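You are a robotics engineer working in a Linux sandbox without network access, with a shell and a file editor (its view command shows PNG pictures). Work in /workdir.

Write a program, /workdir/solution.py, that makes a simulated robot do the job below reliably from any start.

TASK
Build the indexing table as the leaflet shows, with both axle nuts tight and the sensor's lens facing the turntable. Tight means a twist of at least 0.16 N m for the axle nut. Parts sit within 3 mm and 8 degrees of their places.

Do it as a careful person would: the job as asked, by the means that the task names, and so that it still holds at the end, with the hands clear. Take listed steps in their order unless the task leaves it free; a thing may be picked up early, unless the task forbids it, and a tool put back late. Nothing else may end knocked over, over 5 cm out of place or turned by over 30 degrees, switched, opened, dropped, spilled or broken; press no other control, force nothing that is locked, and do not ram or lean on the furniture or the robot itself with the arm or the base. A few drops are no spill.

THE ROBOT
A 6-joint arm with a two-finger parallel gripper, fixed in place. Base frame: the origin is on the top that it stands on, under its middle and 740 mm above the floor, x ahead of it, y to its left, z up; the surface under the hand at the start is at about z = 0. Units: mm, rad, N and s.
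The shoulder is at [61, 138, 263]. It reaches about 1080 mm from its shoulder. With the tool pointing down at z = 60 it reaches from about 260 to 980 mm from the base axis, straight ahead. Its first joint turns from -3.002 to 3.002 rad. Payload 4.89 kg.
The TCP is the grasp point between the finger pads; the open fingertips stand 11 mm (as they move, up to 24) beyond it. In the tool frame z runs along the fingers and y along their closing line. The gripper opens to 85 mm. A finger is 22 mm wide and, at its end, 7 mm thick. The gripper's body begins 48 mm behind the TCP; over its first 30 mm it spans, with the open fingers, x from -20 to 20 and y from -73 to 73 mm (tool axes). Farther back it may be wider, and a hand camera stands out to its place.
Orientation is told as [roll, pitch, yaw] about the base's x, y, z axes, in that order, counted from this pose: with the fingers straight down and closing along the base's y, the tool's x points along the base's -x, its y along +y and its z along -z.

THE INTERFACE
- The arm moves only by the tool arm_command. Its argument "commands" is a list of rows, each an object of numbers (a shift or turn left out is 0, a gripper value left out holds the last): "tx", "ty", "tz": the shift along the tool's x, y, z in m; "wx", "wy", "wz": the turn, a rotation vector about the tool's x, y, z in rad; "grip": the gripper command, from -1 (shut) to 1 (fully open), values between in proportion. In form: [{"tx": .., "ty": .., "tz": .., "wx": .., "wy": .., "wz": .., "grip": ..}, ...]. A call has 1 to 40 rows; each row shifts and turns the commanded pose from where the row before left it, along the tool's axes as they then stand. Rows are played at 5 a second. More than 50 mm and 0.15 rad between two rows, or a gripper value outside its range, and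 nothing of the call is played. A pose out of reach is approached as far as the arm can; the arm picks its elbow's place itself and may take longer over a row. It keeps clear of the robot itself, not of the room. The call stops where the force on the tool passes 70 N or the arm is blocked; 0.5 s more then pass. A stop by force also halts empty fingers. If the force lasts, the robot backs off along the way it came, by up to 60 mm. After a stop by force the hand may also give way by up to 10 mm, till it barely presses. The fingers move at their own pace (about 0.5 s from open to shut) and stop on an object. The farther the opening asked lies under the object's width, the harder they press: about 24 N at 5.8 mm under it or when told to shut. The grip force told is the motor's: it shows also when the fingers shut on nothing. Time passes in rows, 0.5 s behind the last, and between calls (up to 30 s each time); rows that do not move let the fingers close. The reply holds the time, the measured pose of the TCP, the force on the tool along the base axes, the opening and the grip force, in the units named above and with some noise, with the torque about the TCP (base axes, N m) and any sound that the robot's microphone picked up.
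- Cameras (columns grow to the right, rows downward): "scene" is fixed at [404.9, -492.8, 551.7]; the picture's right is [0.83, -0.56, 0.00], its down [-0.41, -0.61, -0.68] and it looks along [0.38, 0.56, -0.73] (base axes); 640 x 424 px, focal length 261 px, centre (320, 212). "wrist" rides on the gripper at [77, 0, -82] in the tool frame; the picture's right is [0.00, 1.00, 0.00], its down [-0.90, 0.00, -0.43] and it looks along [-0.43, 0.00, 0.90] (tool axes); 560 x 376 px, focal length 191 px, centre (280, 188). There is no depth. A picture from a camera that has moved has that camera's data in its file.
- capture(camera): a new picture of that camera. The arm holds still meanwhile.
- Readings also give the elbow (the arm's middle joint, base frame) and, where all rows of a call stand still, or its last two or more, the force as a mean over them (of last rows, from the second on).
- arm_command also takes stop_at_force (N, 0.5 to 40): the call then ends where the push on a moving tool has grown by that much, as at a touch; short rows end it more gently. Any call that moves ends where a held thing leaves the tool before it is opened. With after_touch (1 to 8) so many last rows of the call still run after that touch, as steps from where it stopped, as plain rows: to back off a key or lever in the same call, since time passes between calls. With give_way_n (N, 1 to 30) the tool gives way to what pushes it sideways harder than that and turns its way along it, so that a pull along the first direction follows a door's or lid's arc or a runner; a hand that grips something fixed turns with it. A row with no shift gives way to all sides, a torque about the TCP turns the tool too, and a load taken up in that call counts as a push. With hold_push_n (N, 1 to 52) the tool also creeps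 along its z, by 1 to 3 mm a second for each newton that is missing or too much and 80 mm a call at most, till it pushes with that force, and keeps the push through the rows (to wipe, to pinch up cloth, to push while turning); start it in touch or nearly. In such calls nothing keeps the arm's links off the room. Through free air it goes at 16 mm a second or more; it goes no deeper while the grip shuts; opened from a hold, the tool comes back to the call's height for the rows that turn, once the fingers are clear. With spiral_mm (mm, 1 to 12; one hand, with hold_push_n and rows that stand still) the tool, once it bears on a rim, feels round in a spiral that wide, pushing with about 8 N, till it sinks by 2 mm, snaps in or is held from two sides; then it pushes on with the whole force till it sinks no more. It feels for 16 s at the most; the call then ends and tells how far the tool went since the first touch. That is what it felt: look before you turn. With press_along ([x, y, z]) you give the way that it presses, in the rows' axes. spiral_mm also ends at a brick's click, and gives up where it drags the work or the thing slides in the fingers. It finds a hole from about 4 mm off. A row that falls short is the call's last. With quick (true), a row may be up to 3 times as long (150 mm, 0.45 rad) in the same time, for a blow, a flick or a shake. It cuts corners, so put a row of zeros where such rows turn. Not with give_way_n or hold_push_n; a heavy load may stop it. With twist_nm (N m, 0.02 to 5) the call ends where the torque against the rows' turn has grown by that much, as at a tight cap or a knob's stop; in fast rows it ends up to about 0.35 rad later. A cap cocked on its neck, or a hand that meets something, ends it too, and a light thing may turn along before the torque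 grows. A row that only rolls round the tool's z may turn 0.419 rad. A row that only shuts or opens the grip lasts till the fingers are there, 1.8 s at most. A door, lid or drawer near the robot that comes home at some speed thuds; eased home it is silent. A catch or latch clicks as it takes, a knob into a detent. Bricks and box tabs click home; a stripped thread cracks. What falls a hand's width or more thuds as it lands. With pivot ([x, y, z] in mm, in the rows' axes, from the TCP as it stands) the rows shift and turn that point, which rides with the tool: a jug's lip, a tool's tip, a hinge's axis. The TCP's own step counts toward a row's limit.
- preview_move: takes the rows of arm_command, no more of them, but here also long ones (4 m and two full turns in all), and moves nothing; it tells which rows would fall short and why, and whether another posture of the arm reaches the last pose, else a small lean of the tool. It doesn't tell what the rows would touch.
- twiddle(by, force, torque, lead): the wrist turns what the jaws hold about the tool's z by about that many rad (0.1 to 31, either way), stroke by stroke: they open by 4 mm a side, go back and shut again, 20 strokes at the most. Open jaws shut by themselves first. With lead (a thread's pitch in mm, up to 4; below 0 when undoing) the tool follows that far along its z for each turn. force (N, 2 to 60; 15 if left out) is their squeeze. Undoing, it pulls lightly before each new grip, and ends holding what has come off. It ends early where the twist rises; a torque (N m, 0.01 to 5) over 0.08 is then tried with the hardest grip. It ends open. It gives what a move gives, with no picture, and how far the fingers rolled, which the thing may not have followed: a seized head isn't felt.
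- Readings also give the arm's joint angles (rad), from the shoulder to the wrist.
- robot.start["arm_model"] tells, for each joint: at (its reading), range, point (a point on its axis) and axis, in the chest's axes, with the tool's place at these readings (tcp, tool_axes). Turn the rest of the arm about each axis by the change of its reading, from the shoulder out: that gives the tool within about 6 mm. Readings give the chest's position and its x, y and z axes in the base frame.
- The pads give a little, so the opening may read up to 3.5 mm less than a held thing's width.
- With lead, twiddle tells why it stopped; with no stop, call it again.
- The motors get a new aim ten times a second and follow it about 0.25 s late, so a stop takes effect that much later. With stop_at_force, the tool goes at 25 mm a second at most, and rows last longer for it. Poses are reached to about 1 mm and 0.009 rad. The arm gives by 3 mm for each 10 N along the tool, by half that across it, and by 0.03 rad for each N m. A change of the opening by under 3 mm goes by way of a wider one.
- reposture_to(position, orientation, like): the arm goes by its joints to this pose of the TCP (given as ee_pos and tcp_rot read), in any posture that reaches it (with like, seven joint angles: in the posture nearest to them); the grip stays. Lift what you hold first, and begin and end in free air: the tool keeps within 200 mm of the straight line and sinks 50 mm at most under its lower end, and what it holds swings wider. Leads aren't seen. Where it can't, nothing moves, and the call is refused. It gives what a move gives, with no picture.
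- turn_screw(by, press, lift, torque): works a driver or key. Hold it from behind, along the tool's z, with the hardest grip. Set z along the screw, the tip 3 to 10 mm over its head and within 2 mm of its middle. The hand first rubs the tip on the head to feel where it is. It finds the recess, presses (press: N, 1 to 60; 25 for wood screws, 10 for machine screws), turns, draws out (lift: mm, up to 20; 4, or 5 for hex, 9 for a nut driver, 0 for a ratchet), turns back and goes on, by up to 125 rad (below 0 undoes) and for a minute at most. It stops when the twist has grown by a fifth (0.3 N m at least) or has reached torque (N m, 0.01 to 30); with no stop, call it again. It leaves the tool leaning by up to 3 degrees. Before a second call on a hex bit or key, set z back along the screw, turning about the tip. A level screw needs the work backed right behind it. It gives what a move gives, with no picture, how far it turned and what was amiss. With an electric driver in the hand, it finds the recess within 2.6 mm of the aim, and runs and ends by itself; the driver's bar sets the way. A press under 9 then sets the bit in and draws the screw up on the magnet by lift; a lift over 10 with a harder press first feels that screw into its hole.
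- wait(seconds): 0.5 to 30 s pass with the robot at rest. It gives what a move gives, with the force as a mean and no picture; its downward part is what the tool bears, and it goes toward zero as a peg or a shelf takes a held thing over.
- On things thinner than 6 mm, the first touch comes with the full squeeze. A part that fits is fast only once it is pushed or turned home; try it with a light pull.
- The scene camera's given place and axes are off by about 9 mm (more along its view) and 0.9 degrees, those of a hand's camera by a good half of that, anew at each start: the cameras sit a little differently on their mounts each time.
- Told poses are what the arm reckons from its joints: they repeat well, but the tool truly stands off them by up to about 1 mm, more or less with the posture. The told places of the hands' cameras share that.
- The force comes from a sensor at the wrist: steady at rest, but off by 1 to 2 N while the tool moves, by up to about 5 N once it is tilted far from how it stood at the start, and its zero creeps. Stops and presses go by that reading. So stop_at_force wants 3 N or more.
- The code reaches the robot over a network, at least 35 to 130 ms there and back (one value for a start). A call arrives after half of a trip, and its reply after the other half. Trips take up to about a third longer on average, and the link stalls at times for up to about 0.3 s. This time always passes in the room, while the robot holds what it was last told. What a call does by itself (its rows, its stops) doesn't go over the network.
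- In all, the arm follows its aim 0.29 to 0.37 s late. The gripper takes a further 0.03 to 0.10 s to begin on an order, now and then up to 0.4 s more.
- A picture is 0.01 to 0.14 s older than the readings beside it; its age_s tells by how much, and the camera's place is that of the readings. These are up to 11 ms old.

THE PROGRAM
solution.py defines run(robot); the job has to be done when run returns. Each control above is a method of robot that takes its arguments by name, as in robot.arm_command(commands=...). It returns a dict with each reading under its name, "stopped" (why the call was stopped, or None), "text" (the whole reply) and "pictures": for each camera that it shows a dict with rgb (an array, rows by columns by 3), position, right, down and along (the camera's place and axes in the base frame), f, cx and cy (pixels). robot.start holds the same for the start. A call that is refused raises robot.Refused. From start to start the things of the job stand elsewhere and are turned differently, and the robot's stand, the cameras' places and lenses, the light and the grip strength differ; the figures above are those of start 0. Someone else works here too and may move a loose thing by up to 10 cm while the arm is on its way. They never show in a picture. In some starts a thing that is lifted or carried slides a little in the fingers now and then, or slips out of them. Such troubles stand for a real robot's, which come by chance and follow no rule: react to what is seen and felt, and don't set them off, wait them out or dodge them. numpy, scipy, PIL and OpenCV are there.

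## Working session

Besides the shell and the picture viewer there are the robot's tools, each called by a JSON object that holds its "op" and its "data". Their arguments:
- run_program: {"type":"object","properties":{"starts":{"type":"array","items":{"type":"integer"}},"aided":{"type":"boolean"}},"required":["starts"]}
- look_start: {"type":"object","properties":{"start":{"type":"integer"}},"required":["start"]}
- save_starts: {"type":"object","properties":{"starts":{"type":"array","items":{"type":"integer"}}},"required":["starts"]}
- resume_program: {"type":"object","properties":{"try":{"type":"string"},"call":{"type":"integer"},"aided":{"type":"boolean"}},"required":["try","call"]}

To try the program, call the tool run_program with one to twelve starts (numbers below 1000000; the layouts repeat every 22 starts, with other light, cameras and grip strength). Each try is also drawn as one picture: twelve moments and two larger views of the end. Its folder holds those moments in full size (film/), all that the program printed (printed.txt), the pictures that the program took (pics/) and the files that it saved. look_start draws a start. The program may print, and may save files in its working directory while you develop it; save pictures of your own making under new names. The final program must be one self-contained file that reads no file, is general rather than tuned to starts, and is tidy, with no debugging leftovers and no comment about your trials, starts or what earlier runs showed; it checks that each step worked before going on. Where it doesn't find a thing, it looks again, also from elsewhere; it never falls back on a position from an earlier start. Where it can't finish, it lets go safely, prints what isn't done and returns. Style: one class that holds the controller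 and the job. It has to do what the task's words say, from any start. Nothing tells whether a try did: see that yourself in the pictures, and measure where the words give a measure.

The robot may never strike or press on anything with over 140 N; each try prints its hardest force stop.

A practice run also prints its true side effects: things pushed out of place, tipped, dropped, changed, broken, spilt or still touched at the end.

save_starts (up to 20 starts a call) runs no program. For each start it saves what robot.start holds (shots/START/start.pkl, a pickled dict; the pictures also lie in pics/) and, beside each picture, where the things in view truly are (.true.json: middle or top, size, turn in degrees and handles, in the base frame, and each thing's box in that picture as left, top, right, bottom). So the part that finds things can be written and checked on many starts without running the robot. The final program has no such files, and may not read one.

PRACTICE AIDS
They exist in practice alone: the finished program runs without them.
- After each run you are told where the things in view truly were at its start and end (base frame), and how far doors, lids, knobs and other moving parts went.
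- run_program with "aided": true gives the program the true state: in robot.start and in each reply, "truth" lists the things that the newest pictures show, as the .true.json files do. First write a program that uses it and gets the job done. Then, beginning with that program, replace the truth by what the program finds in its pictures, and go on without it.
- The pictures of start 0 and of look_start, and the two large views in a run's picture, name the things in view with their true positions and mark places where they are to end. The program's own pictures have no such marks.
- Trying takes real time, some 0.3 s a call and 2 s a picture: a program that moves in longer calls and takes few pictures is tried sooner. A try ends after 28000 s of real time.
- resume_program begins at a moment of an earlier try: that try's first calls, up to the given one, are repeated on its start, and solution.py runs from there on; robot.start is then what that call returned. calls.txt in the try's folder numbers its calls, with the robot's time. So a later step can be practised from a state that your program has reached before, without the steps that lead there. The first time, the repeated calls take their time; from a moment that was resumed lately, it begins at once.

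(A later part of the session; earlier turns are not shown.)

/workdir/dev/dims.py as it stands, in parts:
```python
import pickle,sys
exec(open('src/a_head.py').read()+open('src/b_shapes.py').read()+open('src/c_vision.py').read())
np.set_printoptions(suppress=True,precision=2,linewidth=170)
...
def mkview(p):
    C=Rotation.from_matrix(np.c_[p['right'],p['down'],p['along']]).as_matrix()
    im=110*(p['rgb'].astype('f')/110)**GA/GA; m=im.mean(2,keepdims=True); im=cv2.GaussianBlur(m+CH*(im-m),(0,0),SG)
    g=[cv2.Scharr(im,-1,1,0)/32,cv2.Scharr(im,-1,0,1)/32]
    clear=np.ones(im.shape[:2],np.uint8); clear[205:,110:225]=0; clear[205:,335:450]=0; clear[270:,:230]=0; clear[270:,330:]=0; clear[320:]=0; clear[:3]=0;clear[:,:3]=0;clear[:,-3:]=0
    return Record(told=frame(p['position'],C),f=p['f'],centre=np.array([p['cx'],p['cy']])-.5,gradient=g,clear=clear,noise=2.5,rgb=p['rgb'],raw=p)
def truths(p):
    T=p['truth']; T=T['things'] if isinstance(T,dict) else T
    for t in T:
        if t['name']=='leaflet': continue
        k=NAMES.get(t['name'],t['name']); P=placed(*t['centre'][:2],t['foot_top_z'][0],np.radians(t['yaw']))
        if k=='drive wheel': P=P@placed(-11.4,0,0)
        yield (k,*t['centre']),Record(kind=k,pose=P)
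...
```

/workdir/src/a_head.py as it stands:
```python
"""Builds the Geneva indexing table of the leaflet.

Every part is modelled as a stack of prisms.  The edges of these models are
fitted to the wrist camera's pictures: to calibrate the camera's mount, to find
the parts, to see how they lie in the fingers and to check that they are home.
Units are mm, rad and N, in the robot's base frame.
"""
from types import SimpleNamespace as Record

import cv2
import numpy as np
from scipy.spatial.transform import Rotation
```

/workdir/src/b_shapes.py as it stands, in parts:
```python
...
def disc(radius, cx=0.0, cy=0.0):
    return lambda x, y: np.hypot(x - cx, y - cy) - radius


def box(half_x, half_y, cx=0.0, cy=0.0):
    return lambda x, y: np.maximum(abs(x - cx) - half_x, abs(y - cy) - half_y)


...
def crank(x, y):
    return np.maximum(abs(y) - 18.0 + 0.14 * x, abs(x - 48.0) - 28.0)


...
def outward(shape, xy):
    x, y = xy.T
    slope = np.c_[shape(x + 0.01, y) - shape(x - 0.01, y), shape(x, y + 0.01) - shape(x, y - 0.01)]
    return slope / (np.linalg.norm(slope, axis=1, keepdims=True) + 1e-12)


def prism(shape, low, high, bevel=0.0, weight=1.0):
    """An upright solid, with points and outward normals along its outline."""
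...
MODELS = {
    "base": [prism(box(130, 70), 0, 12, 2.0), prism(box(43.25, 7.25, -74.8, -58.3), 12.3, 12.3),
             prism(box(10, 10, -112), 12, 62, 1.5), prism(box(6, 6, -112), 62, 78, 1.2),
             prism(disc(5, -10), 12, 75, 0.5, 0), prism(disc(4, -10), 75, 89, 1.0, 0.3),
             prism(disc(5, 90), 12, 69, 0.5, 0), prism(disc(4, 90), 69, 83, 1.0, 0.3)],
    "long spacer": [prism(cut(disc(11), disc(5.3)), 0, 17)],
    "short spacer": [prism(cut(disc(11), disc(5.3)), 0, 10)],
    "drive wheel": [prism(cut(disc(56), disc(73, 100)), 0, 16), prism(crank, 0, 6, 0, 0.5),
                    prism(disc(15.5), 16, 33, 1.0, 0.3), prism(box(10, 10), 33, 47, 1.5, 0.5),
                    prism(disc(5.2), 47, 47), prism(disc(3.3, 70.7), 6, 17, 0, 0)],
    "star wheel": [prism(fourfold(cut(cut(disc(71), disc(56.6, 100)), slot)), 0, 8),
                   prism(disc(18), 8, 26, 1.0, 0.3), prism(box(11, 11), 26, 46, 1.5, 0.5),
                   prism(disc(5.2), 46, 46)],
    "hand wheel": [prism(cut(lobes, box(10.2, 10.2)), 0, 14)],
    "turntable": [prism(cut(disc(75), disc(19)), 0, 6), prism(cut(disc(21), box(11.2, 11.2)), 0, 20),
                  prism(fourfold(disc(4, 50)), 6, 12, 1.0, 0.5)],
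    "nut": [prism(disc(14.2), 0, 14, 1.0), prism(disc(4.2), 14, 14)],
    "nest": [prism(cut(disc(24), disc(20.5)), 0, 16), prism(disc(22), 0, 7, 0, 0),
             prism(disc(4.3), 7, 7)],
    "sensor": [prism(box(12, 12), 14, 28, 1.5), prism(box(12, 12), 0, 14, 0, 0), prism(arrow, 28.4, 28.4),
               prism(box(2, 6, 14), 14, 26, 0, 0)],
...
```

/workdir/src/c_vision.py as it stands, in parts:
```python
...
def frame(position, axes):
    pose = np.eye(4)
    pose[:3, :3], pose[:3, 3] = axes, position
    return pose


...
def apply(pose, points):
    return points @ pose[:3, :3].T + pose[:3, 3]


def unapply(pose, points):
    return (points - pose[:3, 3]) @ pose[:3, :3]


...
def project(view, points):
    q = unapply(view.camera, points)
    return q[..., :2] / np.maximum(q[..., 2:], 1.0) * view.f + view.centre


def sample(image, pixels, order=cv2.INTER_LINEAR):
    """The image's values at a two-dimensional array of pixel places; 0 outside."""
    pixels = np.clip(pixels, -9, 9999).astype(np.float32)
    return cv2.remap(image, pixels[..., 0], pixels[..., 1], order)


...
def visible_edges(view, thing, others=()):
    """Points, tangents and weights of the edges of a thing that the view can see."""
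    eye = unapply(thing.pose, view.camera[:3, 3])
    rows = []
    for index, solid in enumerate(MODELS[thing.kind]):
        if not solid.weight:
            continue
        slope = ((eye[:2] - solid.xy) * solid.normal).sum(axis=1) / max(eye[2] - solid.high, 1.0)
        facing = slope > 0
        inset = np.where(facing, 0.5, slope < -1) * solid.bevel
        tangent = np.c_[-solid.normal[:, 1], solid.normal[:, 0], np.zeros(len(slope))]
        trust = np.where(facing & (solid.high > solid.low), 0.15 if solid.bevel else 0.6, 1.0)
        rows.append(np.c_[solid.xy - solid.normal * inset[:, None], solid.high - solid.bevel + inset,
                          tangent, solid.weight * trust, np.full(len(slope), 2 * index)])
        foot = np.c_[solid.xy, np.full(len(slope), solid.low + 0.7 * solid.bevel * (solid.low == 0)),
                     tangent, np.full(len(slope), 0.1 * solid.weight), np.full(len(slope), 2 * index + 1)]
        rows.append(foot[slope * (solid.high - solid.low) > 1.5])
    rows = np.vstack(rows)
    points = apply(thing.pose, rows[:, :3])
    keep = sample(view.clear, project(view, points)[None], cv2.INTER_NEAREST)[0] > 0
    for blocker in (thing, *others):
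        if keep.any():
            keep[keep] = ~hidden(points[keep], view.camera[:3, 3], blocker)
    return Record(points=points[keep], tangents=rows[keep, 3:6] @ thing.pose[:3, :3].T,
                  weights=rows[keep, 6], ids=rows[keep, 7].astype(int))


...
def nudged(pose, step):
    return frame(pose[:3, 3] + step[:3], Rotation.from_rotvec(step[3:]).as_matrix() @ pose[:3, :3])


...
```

```bash
cd /workdir; python3 - <<'E'
s=open('dev/dims.py').read()
s+='''
  rows=[]
  for kind,idx,half in (('base',0,6),('base',3,3),('base',5,3),('nut',0,3),('turntable',2,3),('star wheel',2,3),('drive wheel',1,5)):
    out=[]
    for V,TL,EQ in SET:
      R=[]
      for v,t,e in EQ:
        if t.kind!=kind: continue
        so=MODELS[kind][idx]; m=e.edges.ids==2*idx
        if not m.any(): continue
        p=unapply(t.pose,e.edges.points[m]); n=outward(so.shape,p[:,:2]); xy=p[:,:2]-n*so.shape(*p[:,:2].T)[:,None]; eye=unapply(t.pose,v.camera[:3,3])
        sl=((eye[:2]-xy)*n).sum(1)/(eye[2]-so.high); o=np.linspace(-half,half,100)
        Q=np.dstack([xy[:,None]+o[None,:,None]*n[:,None],np.full((len(xy),100),so.high)])
        gx,gy=(sample(g,project(v,apply(t.pose,Q)),cv2.INTER_CUBIC) for g in v.gradient); N=e.normals[m]
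        G=np.linalg.norm(gx*N[:,:1,None]+gy*N[:,1:,None],axis=2); R.append(np.c_[sl,G/(G.max(1,keepdims=True)+2)])
      R=np.vstack(R); im=np.array([R[abs(R[:,0]-c)<.1,1:].mean(0) if (abs(R[:,0]-c)<.1).any() else np.zeros(100) for c in np.linspace(-1.5,1.5,150)])
      im=(im**2*255/ (im**2).max()).astype('uint8'); im=cv2.applyColorMap(im,cv2.COLORMAP_JET); im[:,50]=255; im[75]=255; im[:,0]=0; out.append(im)
    rows.append(np.vstack(out))
  cv2.imwrite('tmp/a.png',cv2.resize(np.hstack(rows),None,fx=1.8,fy=1.5))
'''
open('tmp/dims2.py','w').write(s)
E
python3 tmp/dims2.py 1.4 2.5 .6 >/dev/null
```

```text
(no output)
```

View /workdir/tmp/a.png

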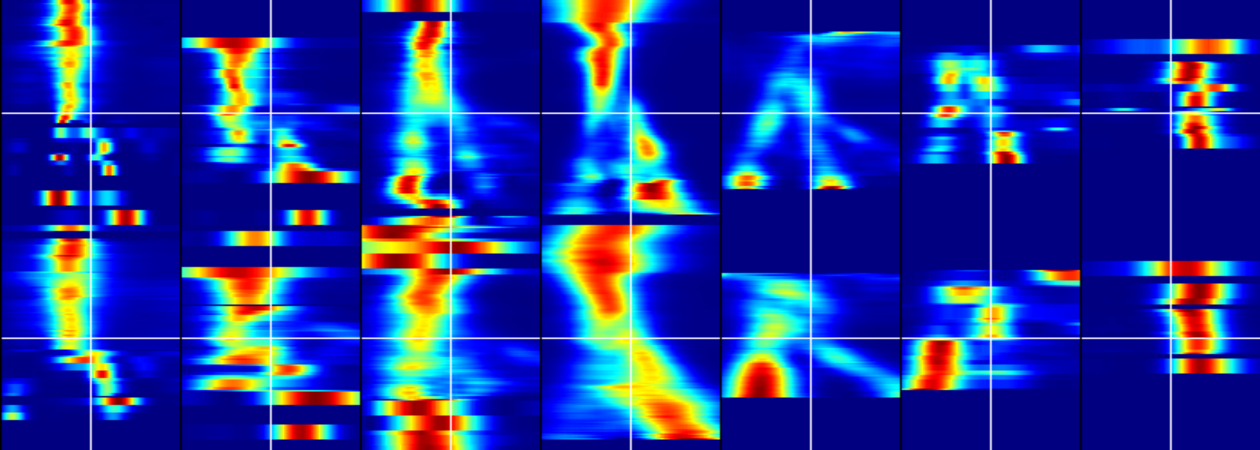

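```bash
cd /workdir; python3 - <<'E'
s=open('src/b_shapes.py').read()
s=s.replace('0, 12, 2.0)','0, 12, 1.5)').replace('box(43.25, 7.25, -74.8, -58.3), 12.3, 12.3','box(43.15, 7.15, -75, -58), 12.4, 12.4').replace('89, 1.0','89, 0.9').replace('83, 1.0','83, 0.9').replace('disc(14.2), 0, 14, 1.0','disc(14.2), 0, 14, 0.9')
s=s.replace('abs(y) - 18.0 + 0.14 * x, abs(x - 48.0) - 28.0','abs(y) - 20.0 + 0.15 * x, abs(x - 47.0) - 28.0').replace('disc(5.3)','disc(5.2)').replace('disc(15.5), 16, 33, 1.0, 0.3','disc(16), 16, 33, 1.0, 0.2').replace('8, 26, 1.0, 0.3','8, 26, 1.0, 0.2')
s=s.replace('prism(disc(5.2), 47','prism(disc(5.1), 47').replace('prism(disc(5.2), 46','prism(disc(5.1), 46').replace('1.5, 0.5)','1.5, 0.3)').replace('6, 12, 1.0, 0.5','6, 13, 0.8, 0.3')
open('src/b_shapes.py','w').write(s)
s=open('src/c_vision.py').read()
a=s.index('        facing = slope > 0'); b=s.index('    rows = np.vstack(rows)')
s=s[:a]+'''        tangent = np.c_[-solid.normal[:, 1], solid.normal[:, 0], np.zeros(len(slope))]
        near_trust = 0.1 if solid.bevel else 0.6 if solid.high > solid.low else 1.0
        ones = np.ones(len(slope))
        rows.append(np.c_[solid.xy - solid.bevel * solid.normal, solid.high * ones, tangent,
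                          solid.weight * np.where(slope > -0.1, near_trust, 1.0), 2 * index * ones]) 
        foot = np.c_[solid.xy, solid.low * ones, tangent, 0.1 * solid.weight * ones, (2 * index + 1) * ones]
        rows.append(foot[slope * (solid.high - solid.low) > 1.5])
'''+s[b:]
open('src/c_vision.py','w').write(s)
E
python3 dev/dims.py 1.4 2.5 .65 | grep -v -e foot -e "^   ('[^b]"
```

```text
008_start2 [-1.47  3.41  5.8 ] [-0.65 -0.12 -0.03]
   ('base', 205.0, 480.0, 45.0) [205.17 479.98  -0.87] 90.0 23 q 0.91 scatter [0.1  0.12]
SUM 0.094 [0.1  0.12] 0.31 [-0.87 -1.48 -1.54 -0.9  -0.5  -0.76 -1.09 -1.29 -0.62 -1.06 -1.01 -0.7 ]
008_start1 [  0.82   0.85 -13.6 ] [-0.92  1.05 -0.11]
   ('base', 105.0, 480.0, 45.0) [105.03 479.36  -1.49] 90.0 23 q 0.84 scatter [0.17 0.25]
SUM 0.141 [0.17 0.25] 0.41 [-1.49 -2.08 -2.09 -1.35 -0.73 -1.26 -1.48 -1.76 -1.92 -2.12 -1.23 -2.03 -1.53]
base z [-0.96 -1.53]
     0 top 3744 0.78 dn,dz,dx,dy [ 0.09 -0.04  0.    0.  ]
     1 top 1900 0.96 dn,dz,dx,dy [ 0.02 -0.07 -0.09 -0.01]
     2 top 619 0.33 dn,dz,dx,dy [ 0.38  0.02 -0.11 -0.1 ]
     3 top 654 0.64 dn,dz,dx,dy [ 0.04  0.05  0.01 -0.03]
     5 top 547 0.58 dn,dz,dx,dy [-0.03  0.02  0.04  0.01]
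     7 top 460 0.71 dn,dz,dx,dy [-0.12  0.08  0.05 -0.03]
long spacer z [-0.96 -1.53]
     0 top 797 0.53 dn,dz,dx,dy [-0.16 -0.35  0.    0.  ]
short spacer z [-0.96 -1.53]
     0 top 1062 0.65 dn,dz,dx,dy [-0.14 -0.33  0.    0.  ]
drive wheel z [-0.96 -1.53]
     0 top 597 0.86 dn,dz,dx,dy [-0.02  0.09  0.    0.  ]
     1 top 278 0.73 dn,dz,dx,dy [-0.06 -0.18 -0.06  0.02]
     2 top 244 0.25 dn,dz,dx,dy [ 0.16  0.76  0.1  -0.1 ]
     3 top 320 0.54 dn,dz,dx,dy [ 0.06 -0.05  0.16 -0.07]
     4 top 208 0.83 dn,dz,dx,dy [-0.08  0.11  0.15 -0.01]
star wheel z [-0.96 -1.53]
     0 top 837 0.65 dn,dz,dx,dy [-0.09  0.59  0.    0.  ]
     1 top 237 0.27 dn,dz,dx,dy [ 0.19  0.01 -0.06 -0.06]
     2 top 352 0.55 dn,dz,dx,dy [-0.    0.28 -0.05 -0.06]
     3 top 208 0.75 dn,dz,dx,dy [-0.11  0.38  0.05 -0.07]
hand wheel z [-0.96 -1.53]
     0 top 1015 0.98 dn,dz,dx,dy [0.01 0.09 0.   0.  ]
turntable z [-0.96 -0.96 -1.53]
     0 top 586 0.83 dn,dz,dx,dy [ 0.12 -0.    0.    0.  ]
     1 top 792 0.82 dn,dz,dx,dy [ 0.01  0.09  0.01 -0.02]
     2 top 615 0.28 dn,dz,dx,dy [-0.11 -0.15 -0.1   0.03]
nut z [-0.96 -0.96 -1.53 -1.53]
     0 top 1264 0.58 dn,dz,dx,dy [-0.04 -0.05  0.    0.  ]
     1 top 682 0.74 dn,dz,dx,dy [-0.   -0.09  0.06  0.02]
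nest z [-0.96 -0.96 -0.96 -0.96 -1.53 -1.53 -1.53 -1.53]
     0 top 2864 0.6 dn,dz,dx,dy [-0.07 -0.22  0.    0.  ]
     2 top 624 0.8 dn,dz,dx,dy [ 0.   -0.12  0.01 -0.01]
sensor z [-0.96 -1.53]
     0 top 551 0.27 dn,dz,dx,dy [ 0.47 -0.05  0.    0.  ]
     2 top 352 0.89 dn,dz,dx,dy [ 0.06 -0.04  0.04 -0.02]
```

```bash
cd /workdir; sed -i 's/prism(box(12, 12), 14, 28, 1.5)/prism(box(12, 12), 14, 28, 1.0)/; s/12, 62, 1.5)/12, 62, 1.1)/; s/cut(disc(11), disc(5.2))/cut(disc(10.9), disc(5.3))/g' src/b_shapes.py; cat > tmp/col.py <<'E'
import sys,json; sys.argv=['x']; __name__='x'
exec(open('dev/dims.py').read())
D={}
for s in range(28):
    d=pickle.load(open(f'shots/{s}/start.pkl','rb'))
    for c in ('wrist','scene'):
        p=d['pictures'][c]; p['truth']=json.load(open(f'shots/{s}/pics/000_{c}.true.json')); v=mkview(p); v.camera=v.told
        L=np.log(cv2.GaussianBlur(p['rgb'].astype('f'),(0,0),1)+6); ch=np.dstack([L[...,1]-L[...,0],L[...,1]-L[...,2],L[...,1]])
        T=dict(truths(p)); B=[t for t in T.values() if t.kind=='base']
        if not B: continue
        def val(t,pts):
            q=project(v,apply(t.pose,np.array(pts,float)))[None]; ok=sample(v.clear if c=='wrist' else v.clear*0+1,q,0)[0]>0
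            return sample(ch,q)[0][ok]
        m=val(B[0],[(x,y,0) for x in range(-120,300,10) for y in (-100,-90,-140,90,100)])
        if len(m)<20: continue
        m0=np.median(m,0); D.setdefault(('mat',c),[]).append(m0); D.setdefault(('matspread',c),[]).append(np.median(abs(m-m0),0))
        for t in T.values():
            r={'base':40,'turntable':62,'star wheel':33,'nest':12}.get(t.kind)
            if r:
                x=val(t,[(r*np.cos(a),r*np.sin(a),8) for a in np.arange(0,6.28,.3)])
                if len(x)>15: D.setdefault((t.kind,c),[]).append(np.median(x,0)-m0)
for k,x in sorted(D.items()): print(k,len(x),*np.percentile(x,[0,10,50,90,100],axis=0).T)
E
python3 tmp/col.py
```

```text
('base', 'scene') 28 [-0.13 -0.13 -0.12 -0.11 -0.1 ] [-0.18 -0.17 -0.17 -0.16 -0.14] [-0.26 -0.21 -0.11  0.01  0.05]
('base', 'wrist') 24 [-0.13 -0.13 -0.13 -0.12 -0.11] [-0.18 -0.17 -0.16 -0.15 -0.14] [-0.24 -0.18 -0.08 -0.    0.04]
('mat', 'scene') 28 [0.08 0.13 0.16 0.2  0.23] [0.07 0.09 0.13 0.16 0.21] [4.65 4.73 4.8  4.98 5.03]
('mat', 'wrist') 27 [0.09 0.12 0.16 0.19 0.22] [0.06 0.08 0.13 0.17 0.18] [4.63 4.75 4.88 5.04 5.16]
('matspread', 'scene') 28 [0.01 0.01 0.01 0.01 0.03] [0.   0.   0.01 0.01 0.01] [0.03 0.04 0.05 0.08 0.16]
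('matspread', 'wrist') 27 [0.   0.01 0.01 0.01 0.02] [0.   0.   0.01 0.01 0.01] [0.02 0.03 0.06 0.09 0.09]
('nest', 'scene') 112 [-0.19 -0.18 -0.16 -0.04  0.04] [-0.12 -0.11 -0.09 -0.03  0.01] [-1.17 -1.07 -0.68 -0.33  0.2 ]
('nest', 'wrist') 74 [-0.19 -0.18 -0.17 -0.15 -0.07] [-0.12 -0.11 -0.1  -0.08 -0.02] [-1.28 -0.95 -0.64 -0.49 -0.09]
('star wheel', 'scene') 28 [-0.2  -0.19 -0.18 -0.16 -0.14] [-0.1  -0.08 -0.07 -0.05 -0.05] [0.13 0.37 0.51 0.6  0.66]
('star wheel', 'wrist') 7 [-0.19 -0.18 -0.18 -0.16 -0.14] [-0.1  -0.09 -0.07 -0.06 -0.06] [0.47 0.49 0.59 0.63 0.63]
('turntable', 'scene') 28 [-0.2  -0.19 -0.18 -0.18 -0.15] [-0.08 -0.07 -0.05 -0.03 -0.02] [-0.09 -0.05  0.05  0.43  0.52]
('turntable', 'wrist') 9 [-0.19 -0.19 -0.19 -0.18 -0.17] [-0.07 -0.07 -0.07 -0.06 -0.06] [0.09 0.17 0.29 0.4  0.41]
```

```bash
cd /workdir; cat > tmp/st.py <<'E'
import sys,json; sys.argv=['x']; __name__='x'
exec(open('dev/dims.py').read())
L=pickle.load(open('runs/008_start2/log.pkl','rb')); m=nudged(np.eye(4),np.array([-1.47,3.41,5.8,-.0065,-.0012,0]))
def V(p,m=m): v=mkview(p); v.camera=v.told@m; return v
def tri(obs):
    M=np.zeros((3,3));b=np.zeros(3)
    for i,u,w in obs:
        v=V(L[i]); d=v.camera[:3,:3]@[((u%672)/1.2-279.5)/191.4,((w%451)/1.2-187.5)/191.4,1]; d/=np.linalg.norm(d); N=np.eye(3)-np.outer(d,d); M+=N;b+=N@v.camera[:3,3]
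    return np.linalg.solve(M,b)
print(tri([(34,786,229),(35,224,573),(36,863,565)]),tri([(35,157,489),(36,727,492)]))
for z in (0,5,10,15,20,30):
    P=[]
    for i,u,w in ((35,370,533),(35,400,543),(35,440,547),(35,480,538),(35,520,514),(35,555,478),(34,905,65),(34,950,46),(34,985,20),(36,1100,480),(36,1150,482),(36,1200,468)):
        v=V(L[i]); d=v.camera[:3,:3]@[((u%672)/1.2-279.5)/191.4,((w%451)/1.2-187.5)/191.4,1]; P.append(v.camera[:3,3]+d*(z-v.camera[2,3])/d[2])
    print(z,np.hypot(*np.array(P)[:,:2].T).round())
A=pickle.load(open('runs/005_start0/log.pkl','rb')); ma=nudged(np.eye(4),np.array([-7.45,-0.71,7.09,-.0049,-.0033,-.0013]))
def tip_reach(w): return np.sqrt(57.0**2-(w/2-5)**2)-32.5
ims=[]
for p in (A[44],A[45],A[46],A[48]):
    v=V(p,ma); w=p['w']; e=tip_reach(w); h=w/2; T=frame(p['p'],p['R']); im=p['rgb'].copy()
    for prof,hx in (([(h,e),(h+7,e),(h+15,e-20),(h+17,e-38),(h,e-38)],11),([(h+3,e-37),(h+31,e-44),(h+31,-80),(7,-80)],19.5),([(0,-48),(30,-48),(30,-80),(0,-80)],20)):
        for s in (1,-1):
            q=project(v,apply(T,np.array([(x,s*y,z) for y,z in prof for x in (-hx,hx)])))
            cv2.polylines(im,[cv2.convexHull(q.round().astype(np.int32))],True,(255,0,255))
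    ims.append(im[180:])
cv2.imwrite('tmp/m.png',np.vstack([np.hstack(ims[:2]),np.hstack(ims[2:])])[...,::-1])
E
python3 tmp/st.py
```

```text
[150.91 130.04  67.03] [150.96 129.92 100.92]
0 [100. 104. 107. 109. 111. 119. 109. 108. 108. 105. 108. 110.]
5 [105. 108. 111. 112. 112. 116. 112. 112. 111. 109. 111. 112.]
10 [109. 112. 115. 114. 112. 114. 116. 115. 115. 112. 114. 113.]
15 [114. 116. 119. 117. 114. 113. 119. 119. 118. 115. 116. 115.]
20 [118. 121. 122. 120. 115. 112. 123. 123. 122. 119. 119. 118.]
30 [127. 129. 130. 127. 120. 112. 130. 130. 128. 126. 125. 122.]Traceback (most recent call last):
  File "/workdir/tmp/st.py", line 20, in <module>
    v=V(p,ma); w=p['w']; e=tip_reach(w); h=w/2; T=frame(p['p'],p['R']); im=p['rgb'].copy()
                           ~~~~~~~~~^^^
  File "/workdir/tmp/st.py", line 17, in tip_reach
    def tip_reach(w): return np.sqrt(57.0**2-(w/2-5)**2)-32.5
                                              ~^~
TypeError: unsupported operand type(s) for /: 'NoneType' and 'int'
```

View /workdir/tmp/m.png

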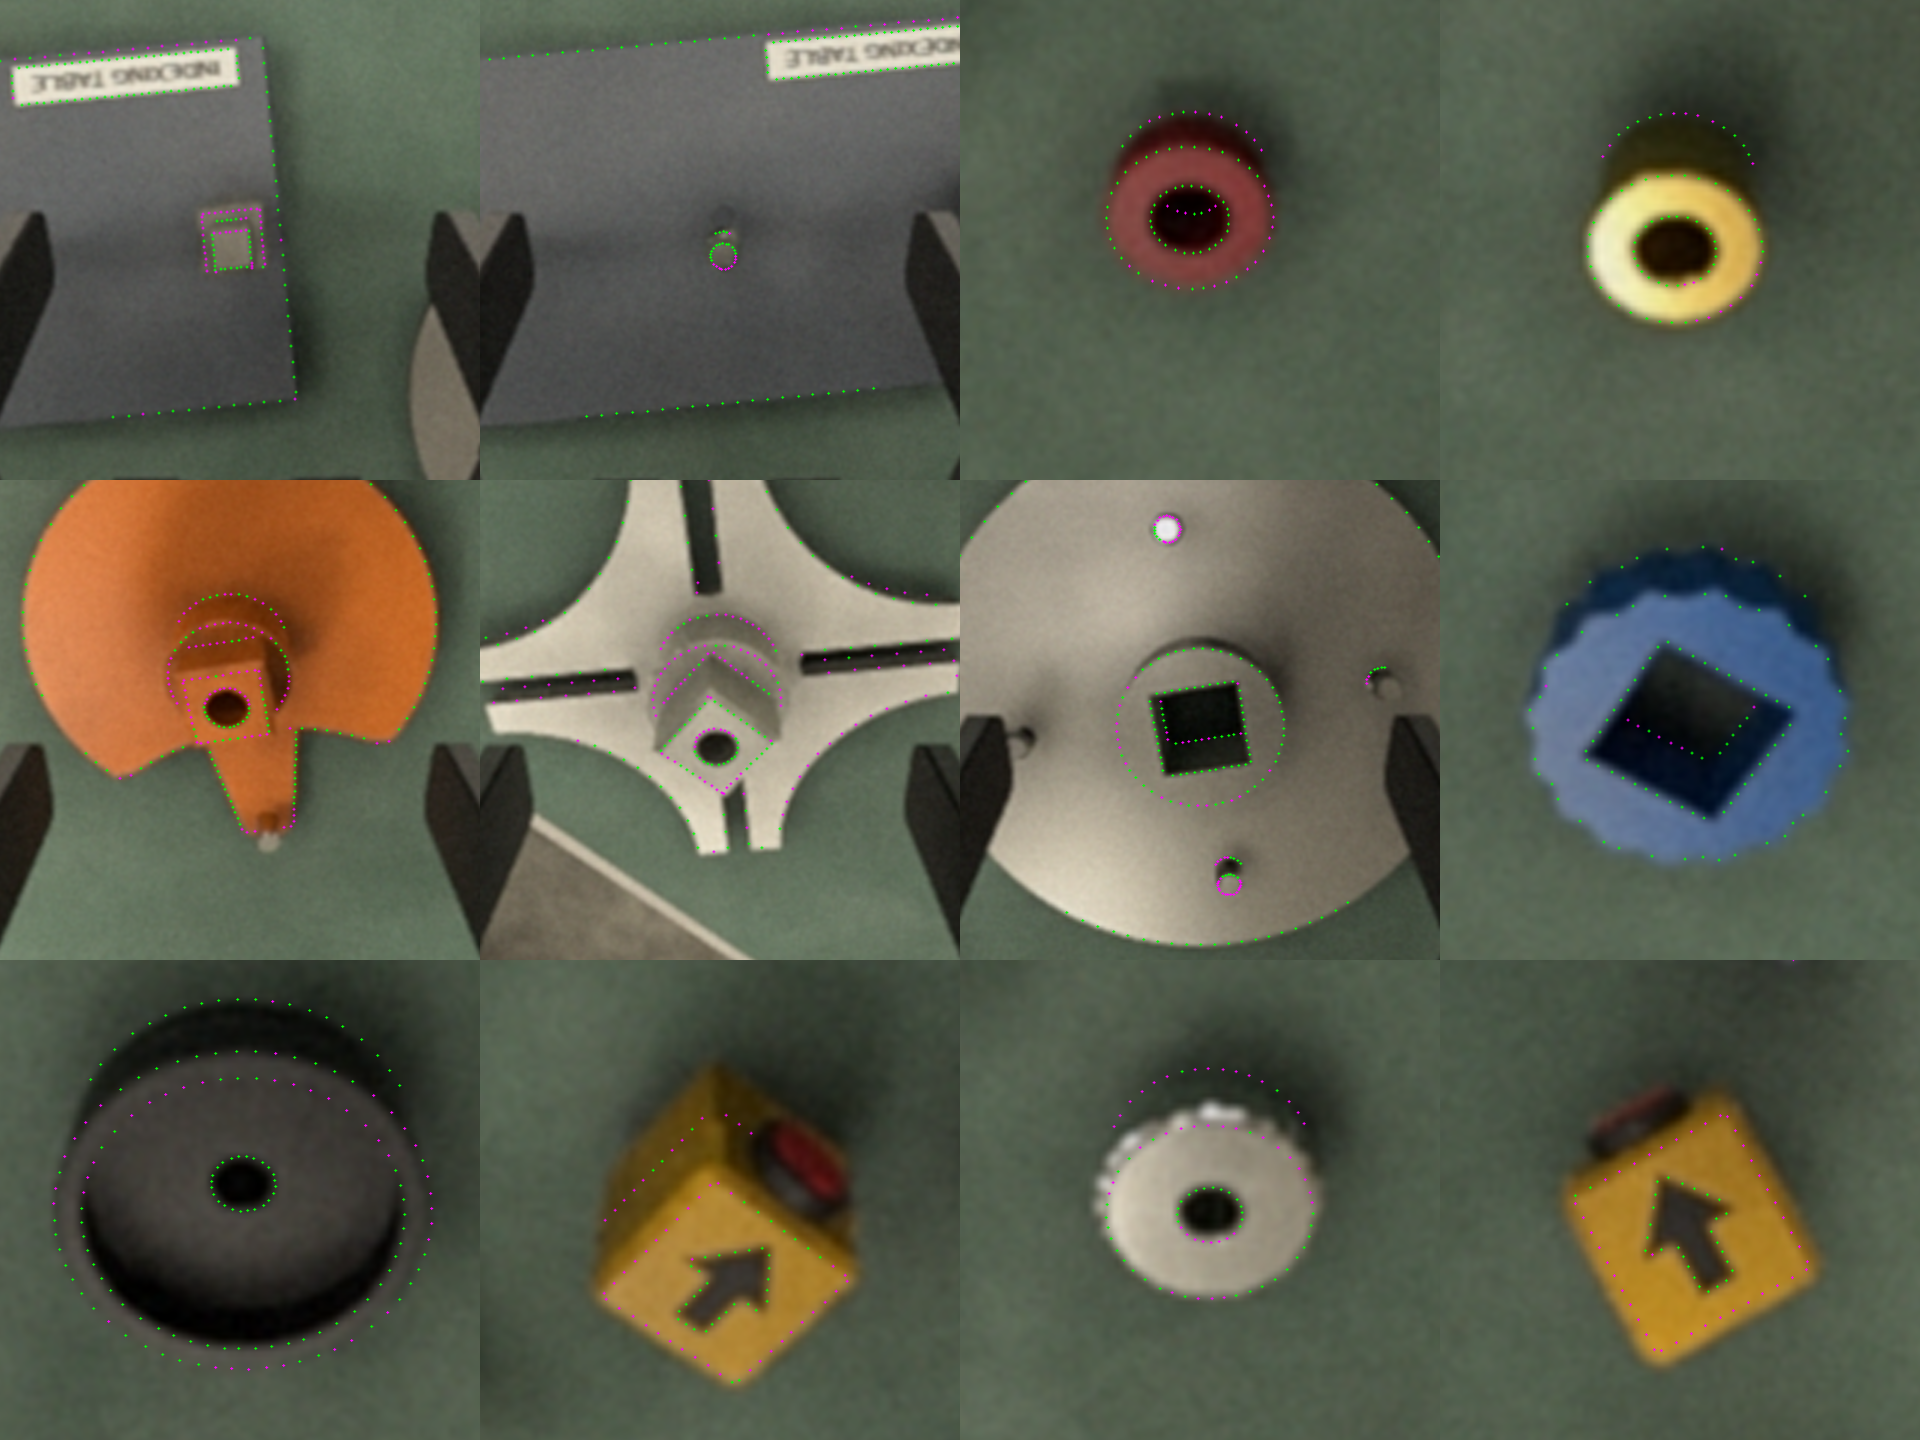

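```bash
cd /workdir; sed -i "s/for p in (A\[44\],A\[45\],A\[46\],A\[48\]):/for p,w in ((A[44],85.2),(A[45],63.9),(A[46],43.2),(A[48],21.3)):/; s/w=p\['w'\]; //" tmp/st.py; python3 tmp/st.py >/dev/null && echo ok
```

```text
ok
```

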